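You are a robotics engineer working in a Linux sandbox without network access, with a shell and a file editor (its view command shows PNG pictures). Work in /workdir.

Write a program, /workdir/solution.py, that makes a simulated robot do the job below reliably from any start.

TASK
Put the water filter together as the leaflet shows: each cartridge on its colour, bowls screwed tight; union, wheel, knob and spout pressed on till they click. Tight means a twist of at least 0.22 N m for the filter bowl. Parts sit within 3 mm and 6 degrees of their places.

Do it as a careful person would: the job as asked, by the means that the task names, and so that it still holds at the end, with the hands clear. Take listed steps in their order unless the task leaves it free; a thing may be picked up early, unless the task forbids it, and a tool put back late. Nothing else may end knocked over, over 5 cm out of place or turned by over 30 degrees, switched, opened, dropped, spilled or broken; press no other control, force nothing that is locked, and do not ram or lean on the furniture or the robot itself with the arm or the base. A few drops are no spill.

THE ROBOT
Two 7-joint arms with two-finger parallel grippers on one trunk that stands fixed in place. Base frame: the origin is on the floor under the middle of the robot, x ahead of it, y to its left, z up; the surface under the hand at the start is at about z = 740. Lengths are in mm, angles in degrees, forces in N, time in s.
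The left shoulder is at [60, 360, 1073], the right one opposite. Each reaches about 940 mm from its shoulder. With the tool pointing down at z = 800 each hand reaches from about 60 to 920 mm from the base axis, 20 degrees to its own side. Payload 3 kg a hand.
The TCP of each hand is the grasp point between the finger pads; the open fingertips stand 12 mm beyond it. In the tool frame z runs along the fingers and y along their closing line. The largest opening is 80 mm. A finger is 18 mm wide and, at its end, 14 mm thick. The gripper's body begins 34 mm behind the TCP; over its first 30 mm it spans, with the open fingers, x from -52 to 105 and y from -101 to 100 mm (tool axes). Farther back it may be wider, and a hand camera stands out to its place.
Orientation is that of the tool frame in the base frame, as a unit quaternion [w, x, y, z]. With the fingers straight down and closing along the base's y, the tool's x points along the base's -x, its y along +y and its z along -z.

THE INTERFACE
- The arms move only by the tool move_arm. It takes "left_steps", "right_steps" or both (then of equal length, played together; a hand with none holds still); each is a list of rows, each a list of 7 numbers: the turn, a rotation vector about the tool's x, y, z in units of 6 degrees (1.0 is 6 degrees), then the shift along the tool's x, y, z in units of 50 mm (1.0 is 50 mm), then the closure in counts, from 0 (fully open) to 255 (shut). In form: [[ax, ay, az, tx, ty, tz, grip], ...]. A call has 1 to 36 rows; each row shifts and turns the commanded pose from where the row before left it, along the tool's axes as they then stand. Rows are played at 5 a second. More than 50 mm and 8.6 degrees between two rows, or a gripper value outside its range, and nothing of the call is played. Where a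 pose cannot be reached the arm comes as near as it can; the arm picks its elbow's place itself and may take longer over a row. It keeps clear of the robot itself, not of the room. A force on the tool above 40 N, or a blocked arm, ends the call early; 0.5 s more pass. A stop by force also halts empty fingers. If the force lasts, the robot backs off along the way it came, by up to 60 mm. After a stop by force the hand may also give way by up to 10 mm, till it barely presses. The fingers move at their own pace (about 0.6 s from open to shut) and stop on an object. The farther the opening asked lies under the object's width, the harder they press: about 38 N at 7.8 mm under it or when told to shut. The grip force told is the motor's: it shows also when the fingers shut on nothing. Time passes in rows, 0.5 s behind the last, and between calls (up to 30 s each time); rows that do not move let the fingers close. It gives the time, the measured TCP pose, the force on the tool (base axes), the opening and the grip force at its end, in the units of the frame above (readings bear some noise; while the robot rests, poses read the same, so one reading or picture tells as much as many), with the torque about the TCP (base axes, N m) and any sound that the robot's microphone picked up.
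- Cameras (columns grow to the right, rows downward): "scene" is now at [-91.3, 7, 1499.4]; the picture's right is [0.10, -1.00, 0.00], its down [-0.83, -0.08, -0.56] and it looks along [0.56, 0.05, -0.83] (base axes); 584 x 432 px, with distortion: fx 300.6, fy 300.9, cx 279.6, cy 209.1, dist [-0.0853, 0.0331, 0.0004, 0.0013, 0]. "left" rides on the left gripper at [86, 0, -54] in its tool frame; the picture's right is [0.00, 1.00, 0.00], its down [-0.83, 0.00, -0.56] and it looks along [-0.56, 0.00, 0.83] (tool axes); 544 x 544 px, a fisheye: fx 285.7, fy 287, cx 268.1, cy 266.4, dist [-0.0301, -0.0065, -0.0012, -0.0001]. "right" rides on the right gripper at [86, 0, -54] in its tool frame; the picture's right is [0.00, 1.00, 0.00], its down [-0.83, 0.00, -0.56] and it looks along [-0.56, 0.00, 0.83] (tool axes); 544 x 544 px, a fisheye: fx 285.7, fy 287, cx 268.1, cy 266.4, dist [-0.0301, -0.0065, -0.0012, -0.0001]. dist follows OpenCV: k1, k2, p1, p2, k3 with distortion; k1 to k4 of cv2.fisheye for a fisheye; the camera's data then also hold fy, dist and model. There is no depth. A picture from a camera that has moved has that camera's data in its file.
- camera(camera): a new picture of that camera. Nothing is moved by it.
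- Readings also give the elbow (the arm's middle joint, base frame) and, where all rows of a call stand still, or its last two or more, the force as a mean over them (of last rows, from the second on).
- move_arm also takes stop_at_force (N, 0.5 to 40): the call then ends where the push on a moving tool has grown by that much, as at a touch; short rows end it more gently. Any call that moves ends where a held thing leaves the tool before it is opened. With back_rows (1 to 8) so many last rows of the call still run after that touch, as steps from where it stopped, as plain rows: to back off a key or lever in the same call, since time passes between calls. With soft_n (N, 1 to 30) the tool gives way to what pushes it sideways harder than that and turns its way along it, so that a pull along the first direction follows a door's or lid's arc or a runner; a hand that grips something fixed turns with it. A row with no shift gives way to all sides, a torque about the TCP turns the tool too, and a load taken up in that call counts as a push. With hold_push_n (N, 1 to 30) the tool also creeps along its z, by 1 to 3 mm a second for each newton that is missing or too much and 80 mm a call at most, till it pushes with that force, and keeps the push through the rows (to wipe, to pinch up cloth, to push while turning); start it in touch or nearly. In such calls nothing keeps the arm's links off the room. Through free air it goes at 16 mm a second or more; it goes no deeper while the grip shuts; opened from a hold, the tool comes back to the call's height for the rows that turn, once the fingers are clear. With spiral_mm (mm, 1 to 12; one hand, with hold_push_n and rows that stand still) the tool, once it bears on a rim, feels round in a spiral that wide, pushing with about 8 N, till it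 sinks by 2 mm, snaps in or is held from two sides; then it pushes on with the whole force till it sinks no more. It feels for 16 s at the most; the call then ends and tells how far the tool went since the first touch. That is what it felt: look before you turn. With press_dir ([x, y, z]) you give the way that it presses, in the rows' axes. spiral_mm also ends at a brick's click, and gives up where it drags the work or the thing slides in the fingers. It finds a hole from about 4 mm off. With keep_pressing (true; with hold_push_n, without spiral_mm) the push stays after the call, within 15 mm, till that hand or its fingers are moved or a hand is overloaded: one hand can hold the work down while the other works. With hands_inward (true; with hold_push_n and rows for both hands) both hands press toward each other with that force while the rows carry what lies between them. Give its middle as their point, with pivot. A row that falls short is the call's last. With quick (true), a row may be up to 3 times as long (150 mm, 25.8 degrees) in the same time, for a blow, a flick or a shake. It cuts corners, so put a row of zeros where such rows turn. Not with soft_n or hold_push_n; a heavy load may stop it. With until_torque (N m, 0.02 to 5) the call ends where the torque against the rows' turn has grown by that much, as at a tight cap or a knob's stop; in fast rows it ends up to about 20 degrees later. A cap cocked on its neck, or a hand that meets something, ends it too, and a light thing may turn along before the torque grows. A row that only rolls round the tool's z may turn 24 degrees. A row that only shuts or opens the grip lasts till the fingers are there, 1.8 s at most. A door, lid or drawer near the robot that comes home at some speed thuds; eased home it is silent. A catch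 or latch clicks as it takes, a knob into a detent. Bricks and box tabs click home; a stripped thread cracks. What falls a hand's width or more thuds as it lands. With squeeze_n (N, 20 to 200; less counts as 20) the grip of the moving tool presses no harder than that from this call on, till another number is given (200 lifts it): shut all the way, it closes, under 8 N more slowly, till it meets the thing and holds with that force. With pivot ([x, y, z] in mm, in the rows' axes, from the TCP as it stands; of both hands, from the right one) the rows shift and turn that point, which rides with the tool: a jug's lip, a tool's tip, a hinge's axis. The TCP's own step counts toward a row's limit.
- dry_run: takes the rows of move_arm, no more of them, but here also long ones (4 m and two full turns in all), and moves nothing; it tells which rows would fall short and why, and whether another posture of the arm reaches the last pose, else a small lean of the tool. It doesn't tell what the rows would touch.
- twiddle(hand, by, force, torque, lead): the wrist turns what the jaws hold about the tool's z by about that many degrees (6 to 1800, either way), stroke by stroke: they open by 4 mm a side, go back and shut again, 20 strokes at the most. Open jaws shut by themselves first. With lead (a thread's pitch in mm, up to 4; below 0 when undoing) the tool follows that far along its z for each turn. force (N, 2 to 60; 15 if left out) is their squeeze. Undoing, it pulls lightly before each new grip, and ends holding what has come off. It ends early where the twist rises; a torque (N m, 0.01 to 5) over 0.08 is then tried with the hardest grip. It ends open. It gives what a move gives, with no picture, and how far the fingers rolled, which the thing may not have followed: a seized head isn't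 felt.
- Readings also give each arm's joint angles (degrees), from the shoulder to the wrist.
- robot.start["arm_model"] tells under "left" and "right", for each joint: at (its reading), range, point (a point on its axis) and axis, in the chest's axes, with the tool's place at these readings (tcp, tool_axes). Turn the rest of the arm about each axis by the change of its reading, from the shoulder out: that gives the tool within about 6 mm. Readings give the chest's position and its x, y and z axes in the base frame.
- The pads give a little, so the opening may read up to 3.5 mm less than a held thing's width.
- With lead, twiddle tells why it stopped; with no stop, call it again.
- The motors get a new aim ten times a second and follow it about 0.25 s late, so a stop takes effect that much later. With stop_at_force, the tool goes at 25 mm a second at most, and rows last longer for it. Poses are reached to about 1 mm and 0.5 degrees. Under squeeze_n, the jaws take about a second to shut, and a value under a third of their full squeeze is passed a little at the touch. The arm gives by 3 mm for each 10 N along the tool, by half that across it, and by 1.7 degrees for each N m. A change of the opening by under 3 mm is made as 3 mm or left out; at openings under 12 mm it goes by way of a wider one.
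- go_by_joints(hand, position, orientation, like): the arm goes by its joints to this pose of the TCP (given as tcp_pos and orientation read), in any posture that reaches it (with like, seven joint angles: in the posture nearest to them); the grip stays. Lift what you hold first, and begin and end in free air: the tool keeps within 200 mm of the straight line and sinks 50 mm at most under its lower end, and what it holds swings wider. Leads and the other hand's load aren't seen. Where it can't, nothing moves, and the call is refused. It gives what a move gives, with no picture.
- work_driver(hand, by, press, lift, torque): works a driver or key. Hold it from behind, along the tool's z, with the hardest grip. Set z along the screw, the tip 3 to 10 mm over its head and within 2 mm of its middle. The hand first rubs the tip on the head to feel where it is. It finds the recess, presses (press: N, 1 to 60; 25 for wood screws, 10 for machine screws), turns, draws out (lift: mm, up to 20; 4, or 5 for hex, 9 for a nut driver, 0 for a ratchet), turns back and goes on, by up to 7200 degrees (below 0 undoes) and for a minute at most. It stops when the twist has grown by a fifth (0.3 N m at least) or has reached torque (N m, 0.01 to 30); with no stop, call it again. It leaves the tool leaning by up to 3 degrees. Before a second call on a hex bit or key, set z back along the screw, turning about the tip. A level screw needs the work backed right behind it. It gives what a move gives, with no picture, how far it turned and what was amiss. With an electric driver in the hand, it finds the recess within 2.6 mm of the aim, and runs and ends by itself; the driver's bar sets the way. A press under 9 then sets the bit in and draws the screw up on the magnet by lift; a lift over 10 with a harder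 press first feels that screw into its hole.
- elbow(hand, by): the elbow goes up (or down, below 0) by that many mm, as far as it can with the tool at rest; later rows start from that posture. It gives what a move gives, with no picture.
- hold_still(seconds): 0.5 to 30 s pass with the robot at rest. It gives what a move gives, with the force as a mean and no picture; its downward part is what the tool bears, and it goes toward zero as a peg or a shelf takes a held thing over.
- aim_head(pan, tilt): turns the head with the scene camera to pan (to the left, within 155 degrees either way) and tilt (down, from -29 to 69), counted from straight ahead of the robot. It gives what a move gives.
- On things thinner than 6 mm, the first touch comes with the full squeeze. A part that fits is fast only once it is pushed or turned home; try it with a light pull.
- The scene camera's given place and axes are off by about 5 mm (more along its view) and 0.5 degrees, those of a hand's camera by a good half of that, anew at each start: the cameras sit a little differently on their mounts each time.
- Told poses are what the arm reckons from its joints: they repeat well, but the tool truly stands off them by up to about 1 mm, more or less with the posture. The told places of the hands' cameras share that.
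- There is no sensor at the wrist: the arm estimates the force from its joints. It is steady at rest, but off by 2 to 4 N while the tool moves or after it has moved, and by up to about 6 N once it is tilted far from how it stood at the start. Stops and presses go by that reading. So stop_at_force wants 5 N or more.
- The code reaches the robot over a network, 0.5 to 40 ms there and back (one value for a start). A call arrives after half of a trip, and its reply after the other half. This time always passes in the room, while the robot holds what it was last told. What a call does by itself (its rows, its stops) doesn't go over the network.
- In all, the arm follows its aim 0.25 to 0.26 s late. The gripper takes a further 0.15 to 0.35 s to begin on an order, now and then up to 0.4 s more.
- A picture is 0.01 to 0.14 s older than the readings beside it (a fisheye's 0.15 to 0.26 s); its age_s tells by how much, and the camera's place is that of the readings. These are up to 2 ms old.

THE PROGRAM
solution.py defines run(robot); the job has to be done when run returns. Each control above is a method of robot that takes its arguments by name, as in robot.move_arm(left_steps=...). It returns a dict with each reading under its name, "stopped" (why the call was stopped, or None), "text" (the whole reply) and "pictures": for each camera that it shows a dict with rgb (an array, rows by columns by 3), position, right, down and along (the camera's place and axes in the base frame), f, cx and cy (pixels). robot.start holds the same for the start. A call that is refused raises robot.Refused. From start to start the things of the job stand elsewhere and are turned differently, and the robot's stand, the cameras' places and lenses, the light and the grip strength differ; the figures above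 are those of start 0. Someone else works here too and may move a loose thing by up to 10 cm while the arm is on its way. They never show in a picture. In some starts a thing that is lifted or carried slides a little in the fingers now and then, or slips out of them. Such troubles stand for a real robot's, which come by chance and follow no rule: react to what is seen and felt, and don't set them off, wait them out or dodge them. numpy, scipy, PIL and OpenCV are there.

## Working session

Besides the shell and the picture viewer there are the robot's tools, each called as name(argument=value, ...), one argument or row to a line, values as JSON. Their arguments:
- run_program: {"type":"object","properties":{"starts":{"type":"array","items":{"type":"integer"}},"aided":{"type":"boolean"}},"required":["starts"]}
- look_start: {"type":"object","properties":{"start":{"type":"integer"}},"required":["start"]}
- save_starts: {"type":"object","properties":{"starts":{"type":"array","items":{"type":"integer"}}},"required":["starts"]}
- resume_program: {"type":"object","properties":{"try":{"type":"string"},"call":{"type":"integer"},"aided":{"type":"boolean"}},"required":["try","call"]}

Start 0 reads:
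time_s: 0.0
left_tcp_pos: [607.8, 273.7, 1055.2]
left_orientation: [0.0, -0.001, 1.0, 0.0]
left_wrist_force: [0.0, 0.0, 0.0]
left_wrist_torque: [0.0, 0.0, 0.0]
left_width: 80.0
left_grasp_force: 0.0
left_joint angles: [6.5, 2.1, 2.4, 118.4, -0.1, 59.5, 9.1]
left_elbow: [152.9, 346.1, 1386.0]
right_tcp_pos: [657.4, -154.3, 1057.6]
right_orientation: [0.0, 0.001, 1.0, 0.0]
right_wrist_force: [0.0, 0.0, 0.0]
right_wrist_torque: [0.0, 0.0, 0.0]
right_width: 80.0
right_grasp_force: 0.0
right_joint angles: [14.5, 15.2, 5.0, 100.6, -1.4, 64.3, 20.0]
right_elbow: [215.0, -313.1, 1356.9]
chest position: [0.0, 0.0, 1072.9]
chest axes: [[1.0, 0.0, 0.0], [0.0, 1.0, 0.0], [0.0, 0.0, 1.0]]
head pan, tilt: [5.5, 56.0]
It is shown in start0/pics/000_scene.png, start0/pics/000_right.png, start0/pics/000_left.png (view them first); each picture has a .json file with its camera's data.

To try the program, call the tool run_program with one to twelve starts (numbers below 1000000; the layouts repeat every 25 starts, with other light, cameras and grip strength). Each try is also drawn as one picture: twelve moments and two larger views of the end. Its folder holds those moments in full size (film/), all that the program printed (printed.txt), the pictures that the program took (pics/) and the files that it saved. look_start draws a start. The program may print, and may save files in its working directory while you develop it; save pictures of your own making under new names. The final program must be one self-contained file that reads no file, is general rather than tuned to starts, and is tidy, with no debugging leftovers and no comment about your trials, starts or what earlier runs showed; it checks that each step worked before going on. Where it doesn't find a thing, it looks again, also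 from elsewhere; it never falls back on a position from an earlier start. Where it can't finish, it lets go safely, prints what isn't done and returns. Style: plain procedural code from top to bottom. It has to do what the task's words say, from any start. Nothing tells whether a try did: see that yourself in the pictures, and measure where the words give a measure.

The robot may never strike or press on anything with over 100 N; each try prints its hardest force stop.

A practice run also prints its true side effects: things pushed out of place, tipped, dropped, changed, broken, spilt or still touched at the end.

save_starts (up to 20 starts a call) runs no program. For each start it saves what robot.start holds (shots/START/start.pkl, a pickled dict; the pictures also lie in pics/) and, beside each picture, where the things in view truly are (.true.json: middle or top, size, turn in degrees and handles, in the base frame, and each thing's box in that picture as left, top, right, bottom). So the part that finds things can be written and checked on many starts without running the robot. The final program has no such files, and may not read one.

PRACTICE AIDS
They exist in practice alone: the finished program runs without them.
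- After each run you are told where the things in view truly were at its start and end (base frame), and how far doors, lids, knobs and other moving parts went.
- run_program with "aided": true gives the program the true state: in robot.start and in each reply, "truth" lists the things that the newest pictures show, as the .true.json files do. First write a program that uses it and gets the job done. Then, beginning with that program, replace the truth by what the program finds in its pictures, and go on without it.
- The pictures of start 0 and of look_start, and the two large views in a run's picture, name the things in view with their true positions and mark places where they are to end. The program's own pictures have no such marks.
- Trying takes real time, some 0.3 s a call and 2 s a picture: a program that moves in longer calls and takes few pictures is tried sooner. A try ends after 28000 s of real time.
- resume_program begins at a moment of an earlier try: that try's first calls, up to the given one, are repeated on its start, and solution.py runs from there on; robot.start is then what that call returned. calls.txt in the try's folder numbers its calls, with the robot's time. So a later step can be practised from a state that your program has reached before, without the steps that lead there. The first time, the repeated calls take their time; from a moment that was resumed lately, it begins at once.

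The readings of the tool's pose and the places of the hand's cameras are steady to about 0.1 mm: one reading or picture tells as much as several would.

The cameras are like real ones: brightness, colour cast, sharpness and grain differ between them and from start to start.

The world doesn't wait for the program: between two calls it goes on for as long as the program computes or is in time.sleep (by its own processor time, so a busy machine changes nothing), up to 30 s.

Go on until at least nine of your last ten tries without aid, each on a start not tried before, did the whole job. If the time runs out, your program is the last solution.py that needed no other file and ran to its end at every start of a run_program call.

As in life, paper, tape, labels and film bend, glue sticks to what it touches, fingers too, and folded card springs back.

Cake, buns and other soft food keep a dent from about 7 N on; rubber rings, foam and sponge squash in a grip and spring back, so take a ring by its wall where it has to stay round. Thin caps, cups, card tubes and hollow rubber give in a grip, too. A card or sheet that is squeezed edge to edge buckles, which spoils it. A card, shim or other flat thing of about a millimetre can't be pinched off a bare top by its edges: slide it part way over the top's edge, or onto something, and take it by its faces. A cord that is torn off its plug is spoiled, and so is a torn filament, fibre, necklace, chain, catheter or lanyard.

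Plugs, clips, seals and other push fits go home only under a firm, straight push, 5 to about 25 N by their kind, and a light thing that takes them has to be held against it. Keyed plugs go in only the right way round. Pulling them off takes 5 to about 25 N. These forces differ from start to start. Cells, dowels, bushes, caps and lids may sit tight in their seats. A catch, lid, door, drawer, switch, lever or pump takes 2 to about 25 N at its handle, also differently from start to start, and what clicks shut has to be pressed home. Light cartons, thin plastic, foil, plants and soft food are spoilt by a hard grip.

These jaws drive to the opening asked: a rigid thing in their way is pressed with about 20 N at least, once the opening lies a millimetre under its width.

```bash
cd /workdir; ls -laR . | head -50; cat start0/pics/*.json; nproc; free -g; python3 -c "import cv2, scipy, numpy; print(cv2.__version__, scipy.__version__, numpy.__version__)"
```

```text
.:
total 16
drwxr-xr-x  4 agent agent 4096 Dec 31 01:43 .
drwxr-xr-x 22 root  root  4096 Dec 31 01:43 ..
drwxr-xr-x  2 agent agent 4096 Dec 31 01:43 pics
drwxr-xr-x  3 agent agent 4096 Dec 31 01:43 start0

./pics:
total 8
drwxr-xr-x 2 agent agent 4096 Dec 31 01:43 .
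drwxr-xr-x 4 agent agent 4096 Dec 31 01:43 ..

./start0:
total 12
drwxr-xr-x 3 agent agent 4096 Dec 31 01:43 .
drwxr-xr-x 4 agent agent 4096 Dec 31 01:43 ..
drwxr-xr-x 2 agent agent 4096 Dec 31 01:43 pics

./start0/pics:
total 1280
drwxr-xr-x 2 agent agent   4096 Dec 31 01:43 .
drwxr-xr-x 3 agent agent   4096 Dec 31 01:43 ..
-rw-r--r-- 1 agent agent    272 Jan  1  1970 000_left.json
-rw-r--r-- 1 agent agent 472923 Jan  1  1970 000_left.png
-rw-r--r-- 1 agent agent    274 Jan  1  1970 000_right.json
-rw-r--r-- 1 agent agent 409108 Jan  1  1970 000_right.png
-rw-r--r-- 1 agent agent    272 Jan  1  1970 000_scene.json
-rw-r--r-- 1 agent agent 405196 Jan  1  1970 000_scene.png
{"position": [520.8, 273.6, 1109.7], "right": [-0.0019, 1.0, -0.0004], "down": [0.8266, 0.0018, 0.5627], "along": [0.5627, 0.0007, -0.8266], "f": 285.7, "cx": 268.1, "cy": 266.4, "fy": 287.0, "dist": [-0.0301, -0.0065, -0.0012, -0.0001], "model": "fisheye", "age_s": 0.24}{"position": [571.0, -153.4, 1112.1], "right": [0.0008, 1.0, 0.0003], "down": [0.8264, -0.0008, 0.5631], "along": [0.5631, -0.0002, -0.8264], "f": 285.7, "cx": 268.1, "cy": 266.4, "fy": 287.0, "dist": [-0.0301, -0.0065, -0.0012, -0.0001], "model": "fisheye", "age_s": 0.242}{"position": [-91.3, 7.0, 1499.4], "right": [0.0961, -0.9954, 0.0], "down": [-0.8251, -0.0797, -0.5594], "along": [0.5568, 0.0538, -0.8289], "f": 300.6, "cx": 279.6, "cy": 209.1, "fy": 300.9, "dist": [-0.0853, 0.0331, 0.0004, 0.0013, 0], "model": "radial", "age_s": 0.034}2
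               total        used        free      shared  buff/cache   available
Mem:               3           0           3           0           0           3
Swap:              0           0           0
4.12.0 1.16.1 2.3.5
```

View /workdir/start0/pics/000_scene.png

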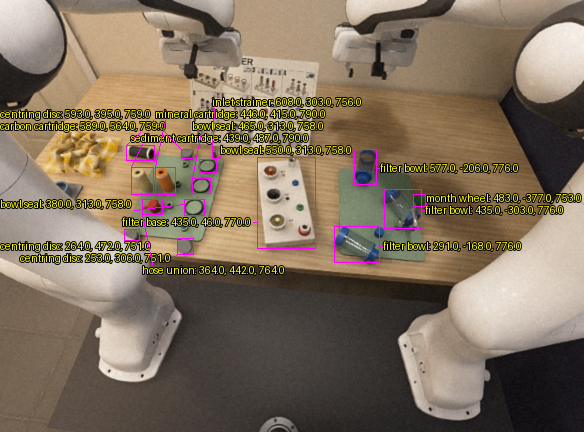

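View /workdir/start0/pics/000_right.png

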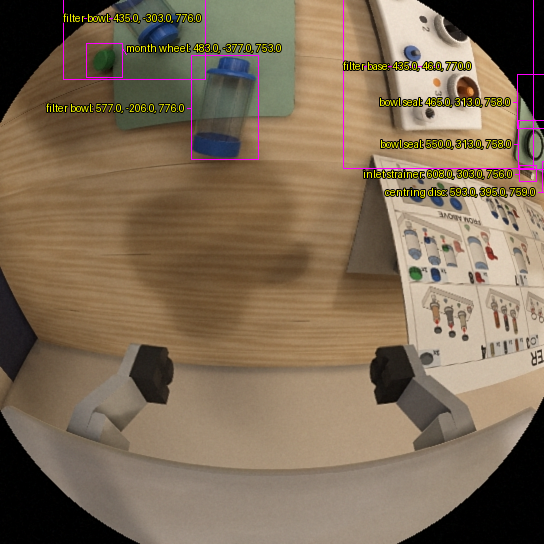

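View /workdir/start0/pics/000_left.png

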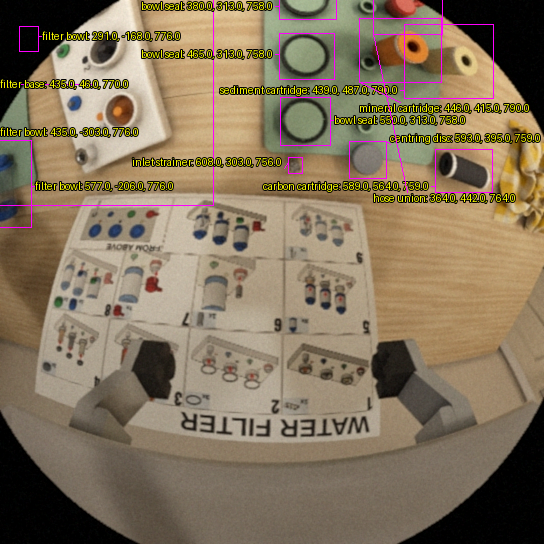

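save_starts(
  starts=[0,1,2,3,4,5,6,7,8,9,10,11,12],
)

```text
shots/0: start.pkl, pics/000_scene.true.json, pics/000_right.true.json, pics/000_left.true.json
shots/1: start.pkl, pics/000_scene.true.json, pics/000_right.true.json, pics/000_left.true.json
shots/2: start.pkl, pics/000_scene.true.json, pics/000_right.true.json, pics/000_left.true.json
shots/3: start.pkl, pics/000_scene.true.json, pics/000_right.true.json, pics/000_left.true.json
shots/4: start.pkl, pics/000_scene.true.json, pics/000_right.true.json, pics/000_left.true.json
shots/5: start.pkl, pics/000_scene.true.json, pics/000_right.true.json, pics/000_left.true.json
shots/6: start.pkl, pics/000_scene.true.json, pics/000_right.true.json, pics/000_left.true.json
shots/7: start.pkl, pics/000_scene.true.json, pics/000_right.true.json, pics/000_left.true.json
shots/8: start.pkl, pics/000_scene.true.json, pics/000_right.true.json, pics/000_left.true.json
shots/9: start.pkl, pics/000_scene.true.json, pics/000_right.true.json, pics/000_left.true.json
shots/10: start.pkl, pics/000_scene.true.json, pics/000_right.true.json, pics/000_left.true.json
shots/11: start.pkl, pics/000_scene.true.json, pics/000_right.true.json, pics/000_left.true.json
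shots/12: start.pkl, pics/000_scene.true.json, pics/000_right.true.json, pics/000_left.true.json
```

look_start(
  start=1,
)

```text
time_s: 0.0
left_tcp_pos: [548.8, 353.4, 993.3]
left_orientation: [0.0, -0.001, 1.0, 0.0]
left_wrist_force: [0.0, 0.0, 0.0]
left_wrist_torque: [0.0, 0.0, 0.0]
left_width: 80.0
left_grasp_force: 0.0
left_joint angles: [0.5, -4.2, 0.3, 135.9, 0.0, 48.3, 0.8]
left_elbow: [119.1, 358.9, 1394.1]
right_tcp_pos: [520.7, -123.1, 1018.8]
right_orientation: [-0.001, 0.0, 1.0, 0.0]
right_wrist_force: [0.0, 0.0, 0.0]
right_wrist_torque: [0.0, 0.0, 0.0]
right_width: 80.0
right_grasp_force: 0.1
right_joint angles: [22.3, -1.5, 4.9, 128.5, 0.2, 53.1, 27.0]
right_elbow: [126.0, -325.9, 1391.0]
chest position: [0.1, 0.2, 1073.0]
chest axes: [[1.0, 0.0004, 0.0], [-0.0004, 1.0, 0.0], [0.0, 0.0, 1.0]]
head pan, tilt: [2.0, 53.0]
pictures: runs/002_start1/pics/000_scene.png, runs/002_start1/pics/000_right.png, runs/002_start1/pics/000_left.png
```

```bash
cd /workdir; ls -R shots/0 runs; cat shots/0/pics/000_scene.true.json; echo; python3 -c "
import pickle
d=pickle.load(open('shots/0/start.pkl','rb'))
for k,v in d.items():
    if k=='pictures':
        for c,p in v.items(): print(c,{kk:(vv if kk!='rgb' else vv.shape) for kk,vv in p.items()})
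    else: print(k,':',v)
"
```

```text
runs:
002_start1

runs/002_start1:
pics

runs/002_start1/pics:
000_left.json
000_left.png
000_right.json
000_right.png
000_scene.json
000_scene.png

shots/0:
pics
start.pkl

shots/0/pics:
000_left.json
000_left.png
000_left.true.json
000_right.json
000_right.png
000_right.true.json
000_scene.json
000_scene.png
000_scene.true.json
{"time_s": 0.0, "things": [{"name": "filter base", "centre": [435.0, 46.0, 770.0], "size": [300.0, 140.0, 60.0], "yaw": 13.0, "tilt": 0, "foot_top_z": [740.0, 800.0], "box": [257, 157, 315, 248]}, {"name": "bowl seal", "centre": [380.0, 313.0, 758.0], "size": [58.0, 58.0, 5.0], "yaw": -90.0, "tilt": 0, "foot_top_z": [756.0, 761.0], "box": [184, 199, 204, 215]}, {"name": "sediment cartridge", "centre": [439.0, 487.0, 790.0], "size": [37.0, 37.0, 85.0], "yaw": 30.0, "tilt": 0, "foot_top_z": [748.0, 833.0], "box": [131, 167, 153, 194]}, {"name": "centring disc", "centre": [264.0, 472.0, 751.0], "size": [42.0, 42.0, 22.0], "yaw": 90.0, "tilt": 0, "foot_top_z": [740.0, 762.0], "box": [124, 229, 139, 240]}, {"name": "bowl seal", "centre": [465.0, 313.0, 758.0], "size": [58.0, 58.0, 5.0], "yaw": -90.0, "tilt": 0, "foot_top_z": [756.0, 761.0], "box": [192, 178, 210, 193]}, {"name": "carbon cartridge", "centre": [589.0, 564.0, 759.0], "size": [37.0, 37.0, 85.0], "yaw": -6.0, "tilt": 90, "foot_top_z": [738.0, 779.0], "box": [126, 145, 154, 160]}, {"name": "centring disc", "centre": [253.0, 306.0, 751.0], "size": [42.0, 42.0, 22.0], "yaw": 121.0, "tilt": 37, "foot_top_z": [725.0, 778.0], "box": [177, 238, 193, 254]}, {"name": "bowl seal", "centre": [550.0, 313.0, 758.0], "size": [58.0, 58.0, 5.0], "yaw": -90.0, "tilt": 0, "foot_top_z": [756.0, 761.0], "box": [199, 159, 216, 172]}, {"name": "mineral cartridge", "centre":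 [446.0, 415.0, 790.0], "size": [37.0, 37.0, 85.0], "yaw": 8.0, "tilt": 0, "foot_top_z": [748.0, 833.0], "box": [155, 167, 175, 194]}, {"name": "centring disc", "centre": [593.0, 395.0, 759.0], "size": [42.0, 42.0, 22.0], "yaw": 167.0, "tilt": 0, "foot_top_z": [748.0, 770.0], "box": [181, 149, 193, 158]}, {"name": "inlet strainer", "centre": [608.0, 303.0, 756.0], "size": [14.0, 14.0, 33.0], "yaw": 114.0, "tilt": 0, "foot_top_z": [740.0, 773.0], "box": [212, 149, 217, 158]}, {"name": "filter bowl", "centre": [577.0, -206.0, 776.0], "size": [57.0, 57.0, 115.0], "yaw": -103.0, "tilt": 90, "foot_top_z": [742.0, 809.0], "box": [354, 149, 376, 184]}, {"name": "filter bowl", "centre": [435.0, -303.0, 776.0], "size": [57.0, 57.0, 115.0], "yaw": 120.0, "tilt": 90, "foot_top_z": [746.0, 807.0], "box": [384, 189, 421, 228]}, {"name": "filter bowl", "centre": [291.0, -168.0, 776.0], "size": [57.0, 57.0, 115.0], "yaw": -32.0, "tilt": 90, "foot_top_z": [743.0, 810.0], "box": [334, 226, 379, 262]}, {"name": "hose union", "centre": [364.0, 442.0, 764.0], "size": [51.0, 34.0, 32.0], "yaw": -62.0, "tilt": 0, "foot_top_z": [748.0, 780.0], "box": [142, 199, 162, 214]}, {"name": "month wheel", "centre": [483.0, -377.0, 753.0], "size": [32.0, 32.0, 17.0], "yaw": 153.0, "tilt": 19, "foot_top_z": [738.0, 768.0], "box": [413, 194, 425, 206]}]}
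stopped : None
text : time_s: 0.0
left_tcp_pos: [607.8, 273.7, 1055.2]
left_orientation: [0.0, -0.001, 1.0, 0.0]
left_wrist_force: [0.0, 0.0, 0.0]
left_wrist_torque: [0.0, 0.0, 0.0]
left_width: 80.0
left_grasp_force: 0.0
left_joint angles: [6.5, 2.1, 2.4, 118.4, -0.1, 59.5, 9.1]
left_elbow: [152.9, 346.1, 1386.0]
right_tcp_pos: [657.4, -154.3, 1057.6]
right_orientation: [0.0, 0.001, 1.0, 0.0]
right_wrist_force: [0.0, 0.0, 0.0]
right_wrist_torque: [0.0, 0.0, 0.0]
right_width: 80.0
right_grasp_force: 0.0
right_joint angles: [14.5, 15.2, 5.0, 100.6, -1.4, 64.3, 20.0]
right_elbow: [215.0, -313.1, 1356.9]
chest position: [0.0, 0.0, 1072.9]
chest axes: [[1.0, 0.0, 0.0], [0.0, 1.0, 0.0], [0.0, 0.0, 1.0]]
head pan, tilt: [5.5, 56.0]
time_s : 0.0
left_tcp_pos : [607.8, 273.7, 1055.2]
left_orientation : [0.0, -0.001, 1.0, 0.0]
left_wrist_force : [0.0, 0.0, 0.0]
left_wrist_torque : [0.0, 0.0, 0.0]
left_width : 80.0
left_grasp_force : 0.0
left_joint angles : [6.5, 2.1, 2.4, 118.4, -0.1, 59.5, 9.1]
left_elbow : [152.9, 346.1, 1386.0]
right_tcp_pos : [657.4, -154.3, 1057.6]
right_orientation : [0.0, 0.001, 1.0, 0.0]
right_wrist_force : [0.0, 0.0, 0.0]
right_wrist_torque : [0.0, 0.0, 0.0]
right_width : 80.0
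right_grasp_force : 0.0
right_joint angles : [14.5, 15.2, 5.0, 100.6, -1.4, 64.3, 20.0]
right_elbow : [215.0, -313.1, 1356.9]
chest position : [0.0, 0.0, 1072.9]
chest axes : [[1.0, 0.0, 0.0], [0.0, 1.0, 0.0], [0.0, 0.0, 1.0]]
head pan, tilt : [5.5, 56.0]
scene {'position': array([ -91.3,    7. , 1499.4]), 'right': array([ 0.0961, -0.9954,  0.    ]), 'down': array([-0.8251, -0.0797, -0.5594]), 'along': array([ 0.5568,  0.0538, -0.8289]), 'f': 300.6, 'cx': 279.6, 'cy': 209.1, 'fy': 300.9, 'dist': array([-0.0853,  0.0331,  0.0004,  0.0013,  0.    ]), 'model': 'radial', 'age_s': 0.034, 'rgb': (432, 584, 3)}
right {'position': array([ 571. , -153.4, 1112.1]), 'right': array([8.e-04, 1.e+00, 3.e-04]), 'down': array([ 8.264e-01, -8.000e-04,  5.631e-01]), 'along': array([ 5.631e-01, -2.000e-04, -8.264e-01]), 'f': 285.7, 'cx': 268.1, 'cy': 266.4, 'fy': 287.0, 'dist': array([-0.0301, -0.0065, -0.0012, -0.0001]), 'model': 'fisheye', 'age_s': 0.242, 'rgb': (544, 544, 3)}
left {'position': array([ 520.8,  273.6, 1109.7]), 'right': array([-1.9e-03,  1.0e+00, -4.0e-04]), 'down': array([0.8266, 0.0018, 0.5627]), 'along': array([ 5.627e-01,  7.000e-04, -8.266e-01]), 'f': 285.7, 'cx': 268.1, 'cy': 266.4, 'fy': 287.0, 'dist': array([-0.0301, -0.0065, -0.0012, -0.0001]), 'model': 'fisheye', 'age_s': 0.24, 'rgb': (544, 544, 3)}
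arm_model : {'left': {'at': [6.54, 2.06, 2.43, 118.43, -0.08, 59.51, 9.1], 'range': [[-164.0, 164.0], [-99.0, 99.0], [-164.0, 164.0], [6.0, 174.0], [-164.0, 164.0], [-33.0, 179.0], [-209.0, 119.0]], 'point': [[60.0, 360.0, 0.0], [60.0, 360.0, 0.0], [71.3, 358.7, 315.8], [152.7, 345.9, 312.8], [520.9, 287.6, 189.1], [520.9, 287.6, 189.1], [607.8, 273.8, 82.1]], 'axis': [[0.0, 0.0, -1.0], [0.1138, 0.9935, 0.0], [-0.0357, 0.0041, -0.9994], [0.1558, 0.9878, -0.0015], [-0.8511, 0.1351, 0.5074], [0.1565, 0.9877, -0.0003], [0.0, 0.0003, 1.0]], 'slides': [False, False, False, False, False, False, False], 'tcp': [607.8, 273.7, -17.9], 'tool_axes': [[-1.0, -0.0016, 0.0], [-0.0016, 1.0, -0.0003], [0.0, -0.0003, -1.0]]}, 'right': {'at': [14.5, 15.16, 4.97, 100.57, -1.42, 64.31, 19.97], 'range': [[-164.0, 164.0], [-99.0, 99.0], [-164.0, 164.0], [6.0, 174.0], [-164.0, 164.0], [-33.0, 179.0], [-209.0, 119.0]], 'point': [[60.0, -360.0, 0.0], [60.0, -360.0, 0.0], [140.0, -339.3, 305.0], [215.0, -312.5, 283.5], [574.7, -184.4, 191.5], [574.7, -184.4, 191.5], [657.5, -154.3, 84.6]], 'axis': [[0.0, 0.0, 1.0], [-0.2504, 0.9682, 0.0], [0.2532, 0.0655, 0.9652], [-0.3304, 0.9436, 0.0227], [0.8474, 0.3072, -0.4331], [-0.3406, 0.9402, 0.0004], [0.0003, 0.0005, -1.0]], 'slides': [False, False, False, False, False, False, False], 'tcp': [657.5, -154.3, -15.4], 'tool_axes': [[-1.0, 0.001, -0.0003], [0.001, 1.0, 0.0005], [0.0003, 0.0005, -1.0]]}}
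```

View /workdir/runs/002_start1/pics/000_scene.png

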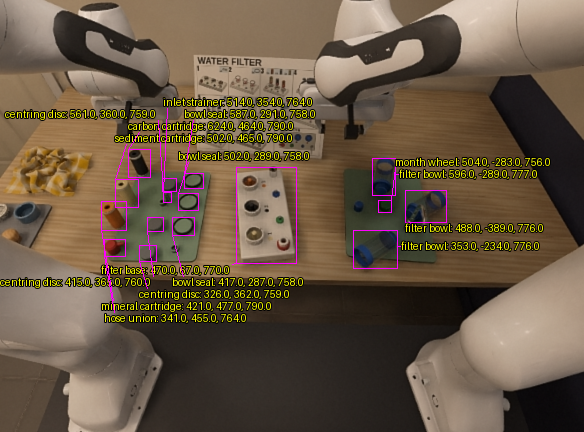

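View /workdir/runs/002_start1/pics/000_left.png

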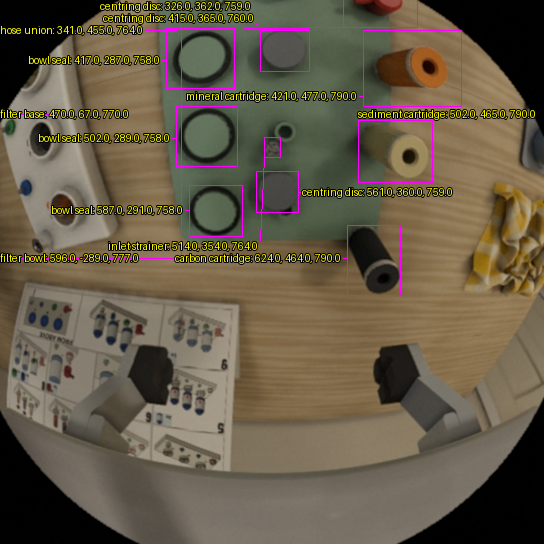

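View /workdir/runs/002_start1/pics/000_right.png

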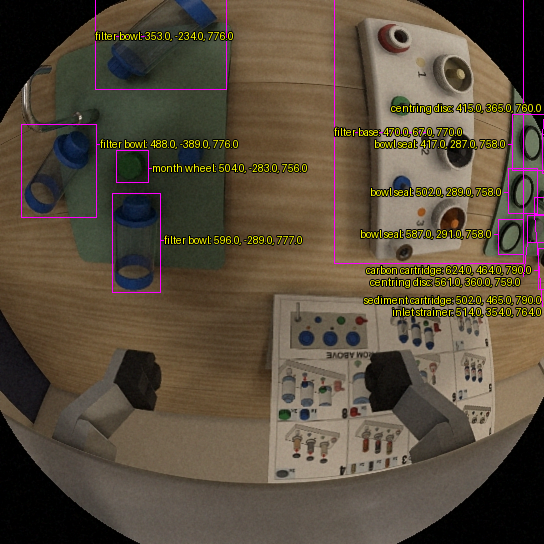

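save_starts(
  starts=[13,14,15,16,17,18,19,20,21,22,23,24],
)

```text
shots/13: start.pkl, pics/000_scene.true.json, pics/000_right.true.json, pics/000_left.true.json
shots/14: start.pkl, pics/000_scene.true.json, pics/000_right.true.json, pics/000_left.true.json
shots/15: start.pkl, pics/000_scene.true.json, pics/000_right.true.json, pics/000_left.true.json
shots/16: start.pkl, pics/000_scene.true.json, pics/000_right.true.json, pics/000_left.true.json
shots/17: start.pkl, pics/000_scene.true.json, pics/000_right.true.json, pics/000_left.true.json
shots/18: start.pkl, pics/000_scene.true.json, pics/000_right.true.json, pics/000_left.true.json
shots/19: start.pkl, pics/000_scene.true.json, pics/000_right.true.json, pics/000_left.true.json
shots/20: start.pkl, pics/000_scene.true.json, pics/000_right.true.json, pics/000_left.true.json
shots/21: start.pkl, pics/000_scene.true.json, pics/000_right.true.json, pics/000_left.true.json
shots/22: start.pkl, pics/000_scene.true.json, pics/000_right.true.json, pics/000_left.true.json
shots/23: start.pkl, pics/000_scene.true.json, pics/000_right.true.json, pics/000_left.true.json
shots/24: start.pkl, pics/000_scene.true.json, pics/000_right.true.json, pics/000_left.true.json
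```

```bash
cd /workdir; cat > tools_list.py <<'E'
import json,sys,pickle
for s in range(25):
    T={}
    for c in ['scene','left','right']:
        try: d=json.load(open(f'shots/{s}/pics/000_{c}.true.json'))
        except Exception as e: continue
        for t in d['things']:
            T[(t['name'],tuple(t['centre']))]=t
    st=pickle.load(open(f'shots/{s}/start.pkl','rb'))
    print('== start',s,st['left_tcp_pos'],st['right_tcp_pos'],st['head pan, tilt'])
    for k in sorted(T):
        t=T[k]
        print('  ',t['name'],t['centre'],t['size'],'yaw',t['yaw'],'tilt',t['tilt'],t['foot_top_z'], {a:b for a,b in t.items() if a not in('name','centre','size','yaw','tilt','foot_top_z','box')} or '')
E
python3 tools_list.py | head -150
```

```text
== start 0 [607.8, 273.7, 1055.2] [657.4, -154.3, 1057.6] [5.5, 56.0]
   bowl seal [380.0, 313.0, 758.0] [58.0, 58.0, 5.0] yaw -90.0 tilt 0 [756.0, 761.0] 
   bowl seal [465.0, 313.0, 758.0] [58.0, 58.0, 5.0] yaw -90.0 tilt 0 [756.0, 761.0] 
   bowl seal [550.0, 313.0, 758.0] [58.0, 58.0, 5.0] yaw -90.0 tilt 0 [756.0, 761.0] 
   carbon cartridge [589.0, 564.0, 759.0] [37.0, 37.0, 85.0] yaw -6.0 tilt 90 [738.0, 779.0] 
   centring disc [253.0, 306.0, 751.0] [42.0, 42.0, 22.0] yaw 121.0 tilt 37 [725.0, 778.0] 
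   centring disc [264.0, 472.0, 751.0] [42.0, 42.0, 22.0] yaw 90.0 tilt 0 [740.0, 762.0] 
   centring disc [593.0, 395.0, 759.0] [42.0, 42.0, 22.0] yaw 167.0 tilt 0 [748.0, 770.0] 
   filter base [435.0, 46.0, 770.0] [300.0, 140.0, 60.0] yaw 13.0 tilt 0 [740.0, 800.0] 
   filter bowl [291.0, -168.0, 776.0] [57.0, 57.0, 115.0] yaw -32.0 tilt 90 [743.0, 810.0] 
   filter bowl [435.0, -303.0, 776.0] [57.0, 57.0, 115.0] yaw 120.0 tilt 90 [746.0, 807.0] 
   filter bowl [577.0, -206.0, 776.0] [57.0, 57.0, 115.0] yaw -103.0 tilt 90 [742.0, 809.0] 
   hose union [364.0, 442.0, 764.0] [51.0, 34.0, 32.0] yaw -62.0 tilt 0 [748.0, 780.0] 
   inlet strainer [608.0, 303.0, 756.0] [14.0, 14.0, 33.0] yaw 114.0 tilt 0 [740.0, 773.0] 
   mineral cartridge [446.0, 415.0, 790.0] [37.0, 37.0, 85.0] yaw 8.0 tilt 0 [748.0, 833.0] 
   month wheel [483.0, -377.0, 753.0] [32.0, 32.0, 17.0] yaw 153.0 tilt 19 [738.0, 768.0] 
   sediment cartridge [439.0, 487.0, 790.0] [37.0, 37.0, 85.0] yaw 30.0 tilt 0 [748.0, 833.0] 
== start 1 [548.8, 353.4, 993.3] [520.7, -123.1, 1018.8] [2.0, 53.0]
   bowl seal [417.0, 287.0, 758.0] [58.0, 58.0, 5.0] yaw -88.0 tilt 0 [756.0, 761.0] 
   bowl seal [502.0, 289.0, 758.0] [58.0, 58.0, 5.0] yaw -88.0 tilt 0 [756.0, 761.0] 
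   bowl seal [587.0, 291.0, 758.0] [58.0, 58.0, 5.0] yaw -88.0 tilt 0 [756.0, 761.0] 
   carbon cartridge [624.0, 464.0, 790.0] [37.0, 37.0, 85.0] yaw -88.0 tilt 0 [748.0, 833.0] 
   centring disc [326.0, 362.0, 759.0] [42.0, 42.0, 22.0] yaw 43.0 tilt 0 [748.0, 770.0] 
   centring disc [415.0, 365.0, 760.0] [42.0, 42.0, 22.0] yaw -88.0 tilt 0 [749.0, 771.0] 
   centring disc [561.0, 360.0, 759.0] [42.0, 42.0, 22.0] yaw 86.0 tilt 3 [747.0, 772.0] 
   filter base [470.0, 67.0, 770.0] [300.0, 140.0, 60.0] yaw 9.0 tilt 0 [740.0, 800.0] 
   filter bowl [353.0, -234.0, 776.0] [57.0, 57.0, 115.0] yaw 35.0 tilt 90 [742.0, 809.0] 
   filter bowl [488.0, -389.0, 776.0] [57.0, 57.0, 115.0] yaw -147.0 tilt 90 [742.0, 809.0] 
   filter bowl [596.0, -289.0, 777.0] [57.0, 57.0, 115.0] yaw 74.0 tilt 90 [736.0, 817.0] 
   hose union [341.0, 455.0, 764.0] [51.0, 34.0, 32.0] yaw 109.0 tilt 0 [748.0, 780.0] 
   inlet strainer [514.0, 354.0, 764.0] [14.0, 14.0, 33.0] yaw 76.0 tilt 0 [748.0, 781.0] 
   mineral cartridge [421.0, 477.0, 790.0] [37.0, 37.0, 85.0] yaw -47.0 tilt 0 [748.0, 833.0] 
   month wheel [504.0, -283.0, 756.0] [32.0, 32.0, 17.0] yaw -133.0 tilt 0 [748.0, 765.0] 
   sediment cartridge [502.0, 465.0, 790.0] [37.0, 37.0, 85.0] yaw 139.0 tilt 0 [748.0, 833.0] 
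== start 2 [447.0, 400.6, 1003.3] [407.7, -47.4, 1073.1] [15.0, 53.9]
   bowl seal [369.0, 354.0, 758.0] [58.0, 58.0, 5.0] yaw -95.0 tilt 0 [756.0, 761.0] 
   bowl seal [453.0, 346.0, 758.0] [58.0, 58.0, 5.0] yaw -95.0 tilt 0 [756.0, 761.0] 
   bowl seal [538.0, 338.0, 758.0] [58.0, 58.0, 5.0] yaw -95.0 tilt 0 [756.0, 761.0] 
   carbon cartridge [483.0, 503.0, 790.0] [37.0, 37.0, 85.0] yaw 170.0 tilt 0 [748.0, 833.0] 
   centring disc [288.0, 330.0, 759.0] [42.0, 42.0, 22.0] yaw -95.0 tilt 0 [748.0, 770.0] 
   centring disc [582.0, 406.0, 759.0] [42.0, 42.0, 22.0] yaw -143.0 tilt 0 [748.0, 770.0] 
   centring disc [599.0, 538.0, 751.0] [42.0, 42.0, 22.0] yaw 61.0 tilt 0 [740.0, 762.0] 
   filter base [436.0, 142.0, 770.0] [300.0, 140.0, 60.0] yaw 171.0 tilt 0 [740.0, 800.0] 
   filter bowl [379.0, -180.0, 776.0] [57.0, 57.0, 115.0] yaw 98.0 tilt 90 [736.0, 815.0] 
   filter bowl [429.0, -117.0, 776.0] [57.0, 57.0, 115.0] yaw -84.0 tilt 90 [742.0, 809.0] 
   filter bowl [492.0, -229.0, 777.0] [57.0, 57.0, 115.0] yaw 141.0 tilt 90 [742.0, 811.0] 
   hose union [269.0, 541.0, 760.0] [51.0, 34.0, 32.0] yaw 57.0 tilt 18 [739.0, 782.0] 
   inlet strainer [488.0, 401.0, 764.0] [14.0, 14.0, 33.0] yaw 23.0 tilt 0 [748.0, 781.0] 
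   mineral cartridge [387.0, 542.0, 790.0] [37.0, 37.0, 85.0] yaw 171.0 tilt 0 [748.0, 833.0] 
   month wheel [524.0, -61.0, 756.0] [32.0, 32.0, 17.0] yaw -154.0 tilt 0 [748.0, 765.0] 
   sediment cartridge [394.0, 454.0, 790.0] [37.0, 37.0, 85.0] yaw 52.0 tilt 0 [748.0, 833.0] 
== start 3 [577.8, 316.2, 1085.4] [621.9, -154.7, 1090.6] [5.6, 50.3]
   bowl seal [467.0, 307.0, 758.0] [58.0, 58.0, 5.0] yaw -88.0 tilt 0 [756.0, 761.0] 
   bowl seal [552.0, 310.0, 758.0] [58.0, 58.0, 5.0] yaw -88.0 tilt 0 [756.0, 761.0] 
   bowl seal [637.0, 314.0, 758.0] [58.0, 58.0, 5.0] yaw -88.0 tilt 0 [756.0, 761.0] 
   carbon cartridge [568.0, 561.0, 759.0] [37.0, 37.0, 85.0] yaw 4.0 tilt 90 [732.0, 785.0] 
   centring disc [479.0, 408.0, 759.0] [42.0, 42.0, 22.0] yaw -14.0 tilt 3 [747.0, 771.0] 
   centring disc [560.0, 406.0, 759.0] [42.0, 42.0, 22.0] yaw 96.0 tilt 4 [746.0, 772.0] 
   centring disc [707.0, 511.0, 751.0] [42.0, 42.0, 22.0] yaw 108.0 tilt 0 [740.0, 762.0] 
   filter base [530.0, 81.0, 770.0] [300.0, 140.0, 60.0] yaw 160.0 tilt 0 [740.0, 800.0] 
   filter bowl [564.0, -294.0, 777.0] [57.0, 57.0, 115.0] yaw 112.0 tilt 90 [740.0, 813.0] 
   filter bowl [632.0, -150.0, 776.0] [57.0, 57.0, 115.0] yaw 173.0 tilt 91 [742.0, 810.0] 
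   filter bowl [661.0, -361.0, 776.0] [57.0, 57.0, 115.0] yaw -150.0 tilt 91 [736.0, 816.0] 
   hose union [370.0, 432.0, 764.0] [51.0, 34.0, 32.0] yaw 170.0 tilt 0 [748.0, 780.0] 
   inlet strainer [483.0, 238.0, 747.0] [14.0, 14.0, 33.0] yaw 7.0 tilt 90 [739.0, 755.0] 
   mineral cartridge [444.0, 480.0, 790.0] [37.0, 37.0, 85.0] yaw -125.0 tilt 0 [748.0, 833.0] 
   month wheel [413.0, -154.0, 756.0] [32.0, 32.0, 17.0] yaw -58.0 tilt 0 [748.0, 765.0] 
   sediment cartridge [536.0, 490.0, 790.0] [37.0, 37.0, 85.0] yaw 15.0 tilt 0 [748.0, 833.0] 
== start 4 [447.1, 263.6, 1037.6] [515.1, -117.1, 1020.0] [10.2, 53.0]
   bowl seal [438.0, 350.0, 758.0] [58.0, 58.0, 5.0] yaw -92.0 tilt 0 [756.0, 761.0] 
   bowl seal [523.0, 348.0, 758.0] [58.0, 58.0, 5.0] yaw -92.0 tilt 0 [756.0, 761.0] 
   bowl seal [608.0, 345.0, 758.0] [58.0, 58.0, 5.0] yaw -92.0 tilt 0 [756.0, 761.0] 
   carbon cartridge [644.0, 516.0, 790.0] [37.0, 37.0, 85.0] yaw -24.0 tilt 0 [748.0, 833.0] 
   centring disc [321.0, 522.0, 751.0] [42.0, 42.0, 22.0] yaw 175.0 tilt 0 [740.0, 762.0] 
   centring disc [521.0, 470.0, 759.0] [42.0, 42.0, 22.0] yaw -106.0 tilt 0 [748.0, 770.0] 
   centring disc [610.0, 423.0, 760.0] [42.0, 42.0, 22.0] yaw -92.0 tilt 0 [749.0, 771.0] 
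   filter base [495.0, 128.0, 770.0] [300.0, 140.0, 60.0] yaw -175.0 tilt 0 [740.0, 800.0] 
   filter bowl [329.0, -179.0, 776.0] [57.0, 57.0, 115.0] yaw -25.0 tilt 90 [742.0, 809.0] 
   filter bowl [564.0, -169.0, 777.0] [57.0, 57.0, 115.0] yaw 155.0 tilt 90 [739.0, 814.0] 
   filter bowl [631.0, -333.0, 774.0] [57.0, 57.0, 115.0] yaw -13.0 tilt 99 [731.0, 816.0] 
   hose union [439.0, 483.0, 764.0] [51.0, 34.0, 32.0] yaw 165.0 tilt 0 [748.0, 780.0] 
   inlet strainer [338.0, 399.0, 764.0] [14.0, 14.0, 33.0] yaw -58.0 tilt 0 [748.0, 781.0] 
   mineral cartridge [311.0, 355.0, 782.0] [37.0, 37.0, 85.0] yaw -119.0 tilt 0 [740.0, 825.0] 
   month wheel [423.0, -176.0, 756.0] [32.0, 32.0, 17.0] yaw 127.0 tilt 0 [748.0, 765.0] 
   sediment cartridge [524.0, 567.0, 782.0] [37.0, 37.0, 85.0] yaw 106.0 tilt 0 [740.0, 825.0] 
== start 5 [505.8, 225.0, 1055.6] [603.7, -265.4, 1003.6] [-0.4, 45.7]
   bowl seal [604.0, 270.0, 758.0] [58.0, 58.0, 5.0] yaw -97.0 tilt 0 [756.0, 761.0] 
   bowl seal [689.0, 260.0, 758.0] [58.0, 58.0, 5.0] yaw -97.0 tilt 0 [756.0, 761.0] 
   bowl seal [773.0, 250.0, 758.0] [58.0, 58.0, 5.0] yaw -97.0 tilt 0 [756.0, 761.0] 
   carbon cartridge [797.0, 505.0, 758.0] [37.0, 37.0, 85.0] yaw -9.0 tilt 90 [735.0, 781.0] 
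   centring disc [706.0, 463.0, 751.0] [42.0, 42.0, 22.0] yaw -177.0 tilt 0 [740.0, 762.0] 
   centring disc [717.0, 394.0, 759.0] [42.0, 42.0, 22.0] yaw 64.0 tilt 0 [748.0, 770.0] 
   centring disc [825.0, 358.0, 759.0] [42.0, 42.0, 22.0] yaw -90.0 tilt 0 [748.0, 770.0] 
   filter base [698.0, 4.0, 770.0] [300.0, 140.0, 60.0] yaw -144.0 tilt 0 [740.0, 800.0] 
   filter bowl [570.0, -249.0, 777.0] [57.0, 57.0, 115.0] yaw -168.0 tilt 90 [737.0, 816.0] 
   filter bowl [635.0, -420.0, 775.0] [57.0, 57.0, 115.0] yaw -50.0 tilt 101 [731.0, 819.0] 
   filter bowl [807.0, -220.0, 776.0] [57.0, 57.0, 115.0] yaw -82.0 tilt 90 [742.0, 809.0] 
   hose union [529.0, 239.0, 764.0] [51.0, 34.0, 32.0] yaw -83.0 tilt 0 [748.0, 780.0] 
   inlet strainer [588.0, 192.0, 747.0] [14.0, 14.0, 33.0] yaw -6.0 tilt 90 [737.0, 757.0] 
   mineral cartridge [529.0, 376.0, 790.0] [37.0, 37.0, 85.0] yaw 18.0 tilt 0 [748.0, 833.0] 
   month wheel [677.0, -359.0, 756.0] [32.0, 32.0, 17.0] yaw 172.0 tilt 0 [748.0, 765.0] 
   sediment cartridge [541.0, 444.0, 790.0] [37.0, 37.0, 85.0] yaw -66.0 tilt 0 [748.0, 833.0] 
== start 6 [577.4, 205.2, 1097.4] [467.2, -333.5, 1071.5] [-1.1, 54.9]
   bowl seal [423.0, 223.0, 758.0] [58.0, 58.0, 5.0] yaw -92.0 tilt 0 [756.0, 761.0] 
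   bowl seal [508.0, 219.0, 758.0] [58.0, 58.0, 5.0] yaw -92.0 tilt 0 [756.0, 761.0] 
   bowl seal [593.0, 216.0, 758.0] [58.0, 58.0, 5.0] yaw -92.0 tilt 0 [756.0, 761.0] 
   carbon cartridge [590.0, 347.0, 790.0] [37.0, 37.0, 85.0] yaw -162.0 tilt 0 [748.0, 833.0] 
   centring disc [450.0, 297.0, 759.0] [42.0, 42.0, 22.0] yaw 165.0 tilt 3 [747.0, 771.0] 
   centring disc [452.0, 382.0, 759.0] [42.0, 42.0, 22.0] yaw 21.0 tilt 0 [748.0, 770.0] 
   centring disc [660.0, 318.0, 751.0] [42.0, 42.0, 22.0] yaw -64.0 tilt 0 [740.0, 762.0] 
   filter base [542.0, -27.0, 770.0] [300.0, 140.0, 60.0] yaw -85.0 tilt 0 [740.0, 800.0] 
   filter bowl [354.0, -429.0, 777.0] [57.0, 57.0, 115.0] yaw 84.0 tilt 90 [742.0, 811.0] 
   filter bowl [528.0, -296.0, 777.0] [57.0, 57.0, 115.0] yaw 79.0 tilt 90 [739.0, 815.0] 
   filter bowl [599.0, -450.0, 776.0] [57.0, 57.0, 115.0] yaw -174.0 tilt 90 [742.0, 809.0] 
   hose union [322.0, 438.0, 757.0] [51.0, 34.0, 32.0] yaw -46.0 tilt 47 [725.0, 789.0] 
   inlet strainer [306.0, 346.0, 747.0] [14.0, 14.0, 33.0] yaw -88.0 tilt 90 [739.0, 755.0] 
   mineral cartridge [347.0, 194.0, 790.0] [37.0, 37.0, 85.0] yaw 107.0 tilt 0 [748.0, 833.0] 
   month wheel [393.0, -227.0, 756.0] [32.0, 32.0, 17.0] yaw 42.0 tilt 0 [748.0, 765.0] 
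   sediment cartridge [514.0, 371.0, 790.0] [37.0, 37.0, 85.0] yaw -92.0 tilt 0 [748.0, 833.0] 
== start 7 [628.6, 176.1, 1037.9] [444.8, -296.7, 1055.8] [-10.3, 52.0]
   bowl seal [464.0, 158.0, 758.0] [58.0, 58.0, 5.0] yaw -91.0 tilt 0 [756.0, 761.0] 
   bowl seal [549.0, 156.0, 758.0] [58.0, 58.0, 5.0] yaw -91.0 tilt 0 [756.0, 761.0] 
   bowl seal [634.0, 154.0, 758.0] [58.0, 58.0, 5.0] yaw -91.0 tilt 0 [756.0, 761.0] 
   carbon cartridge [708.0, 340.0, 782.0] [37.0, 37.0, 85.0] yaw 71.0 tilt 0 [740.0, 825.0] 
   centring disc [434.0, 346.0, 759.0] [42.0, 42.0, 22.0] yaw -166.0 tilt 0 [748.0, 770.0] 
   centring disc [551.0, 234.0, 760.0] [42.0, 42.0, 22.0] yaw -91.0 tilt 0 [749.0, 771.0] 
   centring disc [636.0, 232.0, 760.0] [42.0, 42.0, 22.0] yaw -91.0 tilt 0 [749.0, 771.0] 
   filter base [487.0, -88.0, 770.0] [300.0, 140.0, 60.0] yaw -90.0 tilt 0 [740.0, 800.0] 
   filter bowl [392.0, -376.0, 777.0] [57.0, 57.0, 115.0] yaw 163.0 tilt 90 [743.0, 810.0] 
   filter bowl [455.0, -513.0, 776.0] [57.0, 57.0, 115.0] yaw -157.0 tilt 90 [742.0, 809.0] 
   filter bowl [481.0, -322.0, 777.0] [57.0, 57.0, 115.0] yaw -25.0 tilt 90 [743.0, 811.0] 
   hose union [402.0, 222.0, 764.0] [51.0, 34.0, 32.0] yaw 172.0 tilt 0 [748.0, 780.0] 
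   inlet strainer [367.0, 271.0, 764.0] [14.0, 14.0, 33.0] yaw 104.0 tilt 0 [748.0, 781.0] 
   mineral cartridge [389.0, 124.0, 790.0] [37.0, 37.0, 85.0] yaw -140.0 tilt 0 [748.0, 833.0] 
   month wheel [680.0, -494.0, 756.0] [32.0, 32.0, 17.0] yaw -107.0 tilt 0 [748.0, 765.0] 
   sediment cartridge [584.0, 330.0, 790.0] [37.0, 37.0, 85.0] yaw -98.0 tilt 0 [748.0, 833.0] 
== start 8 [458.3, 293.7, 1089.3] [522.9, -106.4, 1066.5] [8.9, 55.0]
   bowl seal [380.0, 313.0, 758.0] [58.0, 58.0, 5.0] yaw -90.0 tilt 0 [756.0, 761.0] 
   bowl seal [465.0, 313.0, 758.0] [58.0, 58.0, 5.0] yaw -90.0 tilt 0 [756.0, 761.0] 
   bowl seal [550.0, 313.0, 758.0] [58.0, 58.0, 5.0] yaw -90.0 tilt 0 [756.0, 761.0] 
   carbon cartridge [567.0, 471.0, 790.0] [37.0, 37.0, 85.0] yaw -161.0 tilt 0 [748.0, 833.0] 
   centring disc [292.0, 337.0, 759.0] [42.0, 42.0, 22.0] yaw -150.0 tilt 0 [748.0, 770.0] 
   centring disc [389.0, 470.0, 759.0] [42.0, 42.0, 22.0] yaw 45.0 tilt 0 [748.0, 770.0] 
   centring disc [550.0, 391.0, 760.0] [42.0, 42.0, 22.0] yaw -90.0 tilt 0 [749.0, 771.0] 
   filter base [406.0, 85.0, 770.0] [300.0, 140.0, 60.0] yaw 49.0 tilt 0 [740.0, 800.0] 
   filter bowl [454.0, -253.0, 777.0] [57.0, 57.0, 115.0] yaw -102.0 tilt 90 [742.0, 811.0] 
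   filter bowl [460.0, -147.0, 776.0] [57.0, 57.0, 115.0] yaw -177.0 tilt 90 [742.0, 809.0] 
   filter bowl [572.0, -159.0, 776.0] [57.0, 57.0, 115.0] yaw 132.0 tilt 90 [742.0, 809.0] 
   hose union [315.0, 421.0, 764.0] [51.0, 34.0, 32.0] yaw -52.0 tilt 0 [748.0, 780.0] 
   inlet strainer [613.0, 364.0, 747.0] [14.0, 14.0, 33.0] yaw 85.0 tilt 90 [739.0, 755.0] Traceback (most recent call last):
  File "/workdir/tools_list.py", line 13, in <module>
    print('  ',t['name'],t['centre'],t['size'],'yaw',t['yaw'],'tilt',t['tilt'],t['foot_top_z'], {a:b for a,b in t.items() if a not in('name','centre','size','yaw','tilt','foot_top_z','box')} or '')
    ~~~~~^^^^^^^^^^^^^^^^^^^^^^^^^^^^^^^^^^^^^^^^^^^^^^^^^^^^^^^^^^^^^^^^^^^^^^^^^^^^^^^^^^^^^^^^^^^^^^^^^^^^^^^^^^^^^^^^^^^^^^^^^^^^^^^^^^^^^^^^^^^^^^^^^^^^^^^^^^^^^^^^^^^^^^^^^^^^^^^^^^^^^^^^^^^^
BrokenPipeError: [Errno 32] Broken pipe
```

```bash
cd /workdir; python3 tools_list.py > all_true.txt; grep -E "start|base" all_true.txt | awk '{printf "%s%s", $0, (NR%2?" ":"\n")}' | sed 's/\[300.0, 140.0, 60.0\]//; s/\.0//g' | cut -c1-170; for n in "sediment" "mineral" "carbon" "union" "strainer" "wheel" "disc" "filter bowl"; do echo "$n: tilts"; grep "$n" all_true.txt | sed 's/.*tilt \([0-9]*\).*/\1/' | sort -n | uniq -c | awk '{printf "%s x%s, ",$2,$1}'; echo; done; cut -d'[' -f1 all_true.txt | grep -v start | sort | uniq -c
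python3 -c "
from PIL import Image
for k in range(3):
    W=Image.new('RGB',(3*584,3*300))
    for i in range(9):
        s=k*9+i
        if s>24: break
        im=Image.open(f'shots/{s}/pics/000_scene.png').crop((0,20,584,320))
        W.paste(im,((i%3)*584,(i//3)*300))
    W.save(f'pics/sheet{k}.png')
"
```

```text
== start 0 [607.8, 273.7, 1055.2] [657.4, -154.3, 1057.6] [5.5, 56]    filter base [435, 46, 770]  yaw 13 tilt 0 [740, 800] 
== start 1 [548.8, 353.4, 993.3] [520.7, -123.1, 1018.8] [2, 53]    filter base [470, 67, 770]  yaw 9 tilt 0 [740, 800] 
== start 2 [447, 400.6, 1003.3] [407.7, -47.4, 1073.1] [15, 53.9]    filter base [436, 142, 770]  yaw 171 tilt 0 [740, 800] 
== start 3 [577.8, 316.2, 1085.4] [621.9, -154.7, 1090.6] [5.6, 50.3]    filter base [530, 81, 770]  yaw 160 tilt 0 [740, 800] 
== start 4 [447.1, 263.6, 1037.6] [515.1, -117.1, 1020] [10.2, 53]    filter base [495, 128, 770]  yaw -175 tilt 0 [740, 800] 
== start 5 [505.8, 225, 1055.6] [603.7, -265.4, 1003.6] [-0.4, 45.7]    filter base [698, 4, 770]  yaw -144 tilt 0 [740, 800] 
== start 6 [577.4, 205.2, 1097.4] [467.2, -333.5, 1071.5] [-1.1, 54.9]    filter base [542, -27, 770]  yaw -85 tilt 0 [740, 800] 
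== start 7 [628.6, 176.1, 1037.9] [444.8, -296.7, 1055.8] [-10.3, 52]    filter base [487, -88, 770]  yaw -90 tilt 0 [740, 800] 
== start 8 [458.3, 293.7, 1089.3] [522.9, -106.4, 1066.5] [8.9, 55]    filter base [406, 85, 770]  yaw 49 tilt 0 [740, 800] 
== start 9 [386.3, 344, 1043.4] [674.5, -141.2, 1075.7] [5.6, 47.5]    filter base [575, 153, 770]  yaw 29 tilt 0 [740, 800] 
== start 10 [489.9, 241.3, 1086.6] [601, -252.5, 1068.4] [3.1, 51.6]    filter base [469, 26, 770]  yaw 110 tilt 0 [740, 800] 
== start 11 [622.8, 212.2, 1065] [513.9, -243.8, 1097] [6.1, 48.5]    filter base [635, 29, 770]  yaw -176 tilt 0 [740, 800] 
== start 12 [662.8, 164.8, 1009.8] [585.1, -353.5, 1044.8] [-3, 60.5]    filter base [327, -40, 770]  yaw -78 tilt 0 [740, 800] 
== start 13 [628.2, 224, 1002.3] [587, -249.8, 1063.9] [3.9, 50.5]    filter base [495, 3, 770]  yaw 7 tilt 0 [740, 800] 
== start 14 [441.2, 273.4, 1004.5] [596.2, -201.6, 1062.1] [0.3, 53.1]    filter base [450, 40, 770]  yaw -55 tilt 0 [740, 800] 
== start 15 [405.2, 63.8, 1085.9] [555.4, -327.8, 1086.8] [-4.8, 52.1]    filter base [561, -62, 770]  yaw -96 tilt 0 [740, 800] 
== start 16 [637.9, 42.6, 1058.9] [434.3, -355.5, 1065.9] [-3.8, 53]    filter base [411, -93, 770]  yaw 72 tilt 0 [740, 800] 
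== start 17 [597.1, 239.4, 1031.4] [550.1, -214.9, 1039.4] [0.7, 55.4]    filter base [352, -6, 770]  yaw 85 tilt 0 [740, 800] 
== start 18 [588.7, 321.4, 1056.5] [564.1, -290.4, 1024.6] [3.1, 62.5]    filter base [473, 2, 770]  yaw -158 tilt 0 [740, 800] 
== start 19 [444.2, 316.8, 1096.8] [639.8, -105.5, 1095.7] [7.5, 50.7]    filter base [516, 60, 770]  yaw -168 tilt 0 [740, 800] 
== start 20 [469.4, 358.9, 1055.4] [634.2, -149.5, 1086.8] [7.3, 51.8]    filter base [514, 158, 770]  yaw -172 tilt 0 [740, 800] 
== start 21 [551.6, 227.2, 1007.4] [567.5, -264.4, 1069.4] [-1.6, 53.3]    filter base [415, -12, 770]  yaw 158 tilt 0 [740, 800] 
== start 22 [509.6, 143, 1095.1] [551, -290.3, 1046.1] [2.6, 48.4]    filter base [582, -8, 770]  yaw 1 tilt 0 [740, 800] 
== start 23 [469.4, 301, 1062.7] [536.1, -157, 1102.5] [9.7, 50.7]    filter base [536, 95, 770]  yaw 12 tilt 0 [740, 800] 
== start 24 [518.1, 393.5, 1090.1] [588.9, -167, 1090.8] [8.6, 63.1]    filter base [479, 111, 770]  yaw 23 tilt 0 [740, 800] 
sediment: tilts
0 x18, 90 x7, 
mineral: tilts
0 x23, 90 x2, 
carbon: tilts
0 x18, 90 x7, 
union: tilts
0 x18, 17 x1, 18 x2, 19 x1, 23 x1, 47 x2, 
strainer: tilts
0 x19, 90 x6, 
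wheel: tilts
0 x21, 18 x1, 19 x2, 23 x1, 
disc: tilts
0 x59, 3 x6, 4 x2, 36 x1, 37 x7, 
filter bowl: tilts
84 x1, 90 x60, 91 x7, 97 x1, 99 x2, 101 x2, 103 x1, 105 x1, 
     75    bowl seal 
     25    carbon cartridge 
     75    centring disc 
     25    filter base 
     75    filter bowl 
     25    hose union 
     25    inlet strainer 
     25    mineral cartridge 
     25    month wheel 
     25    sediment cartridge 
```

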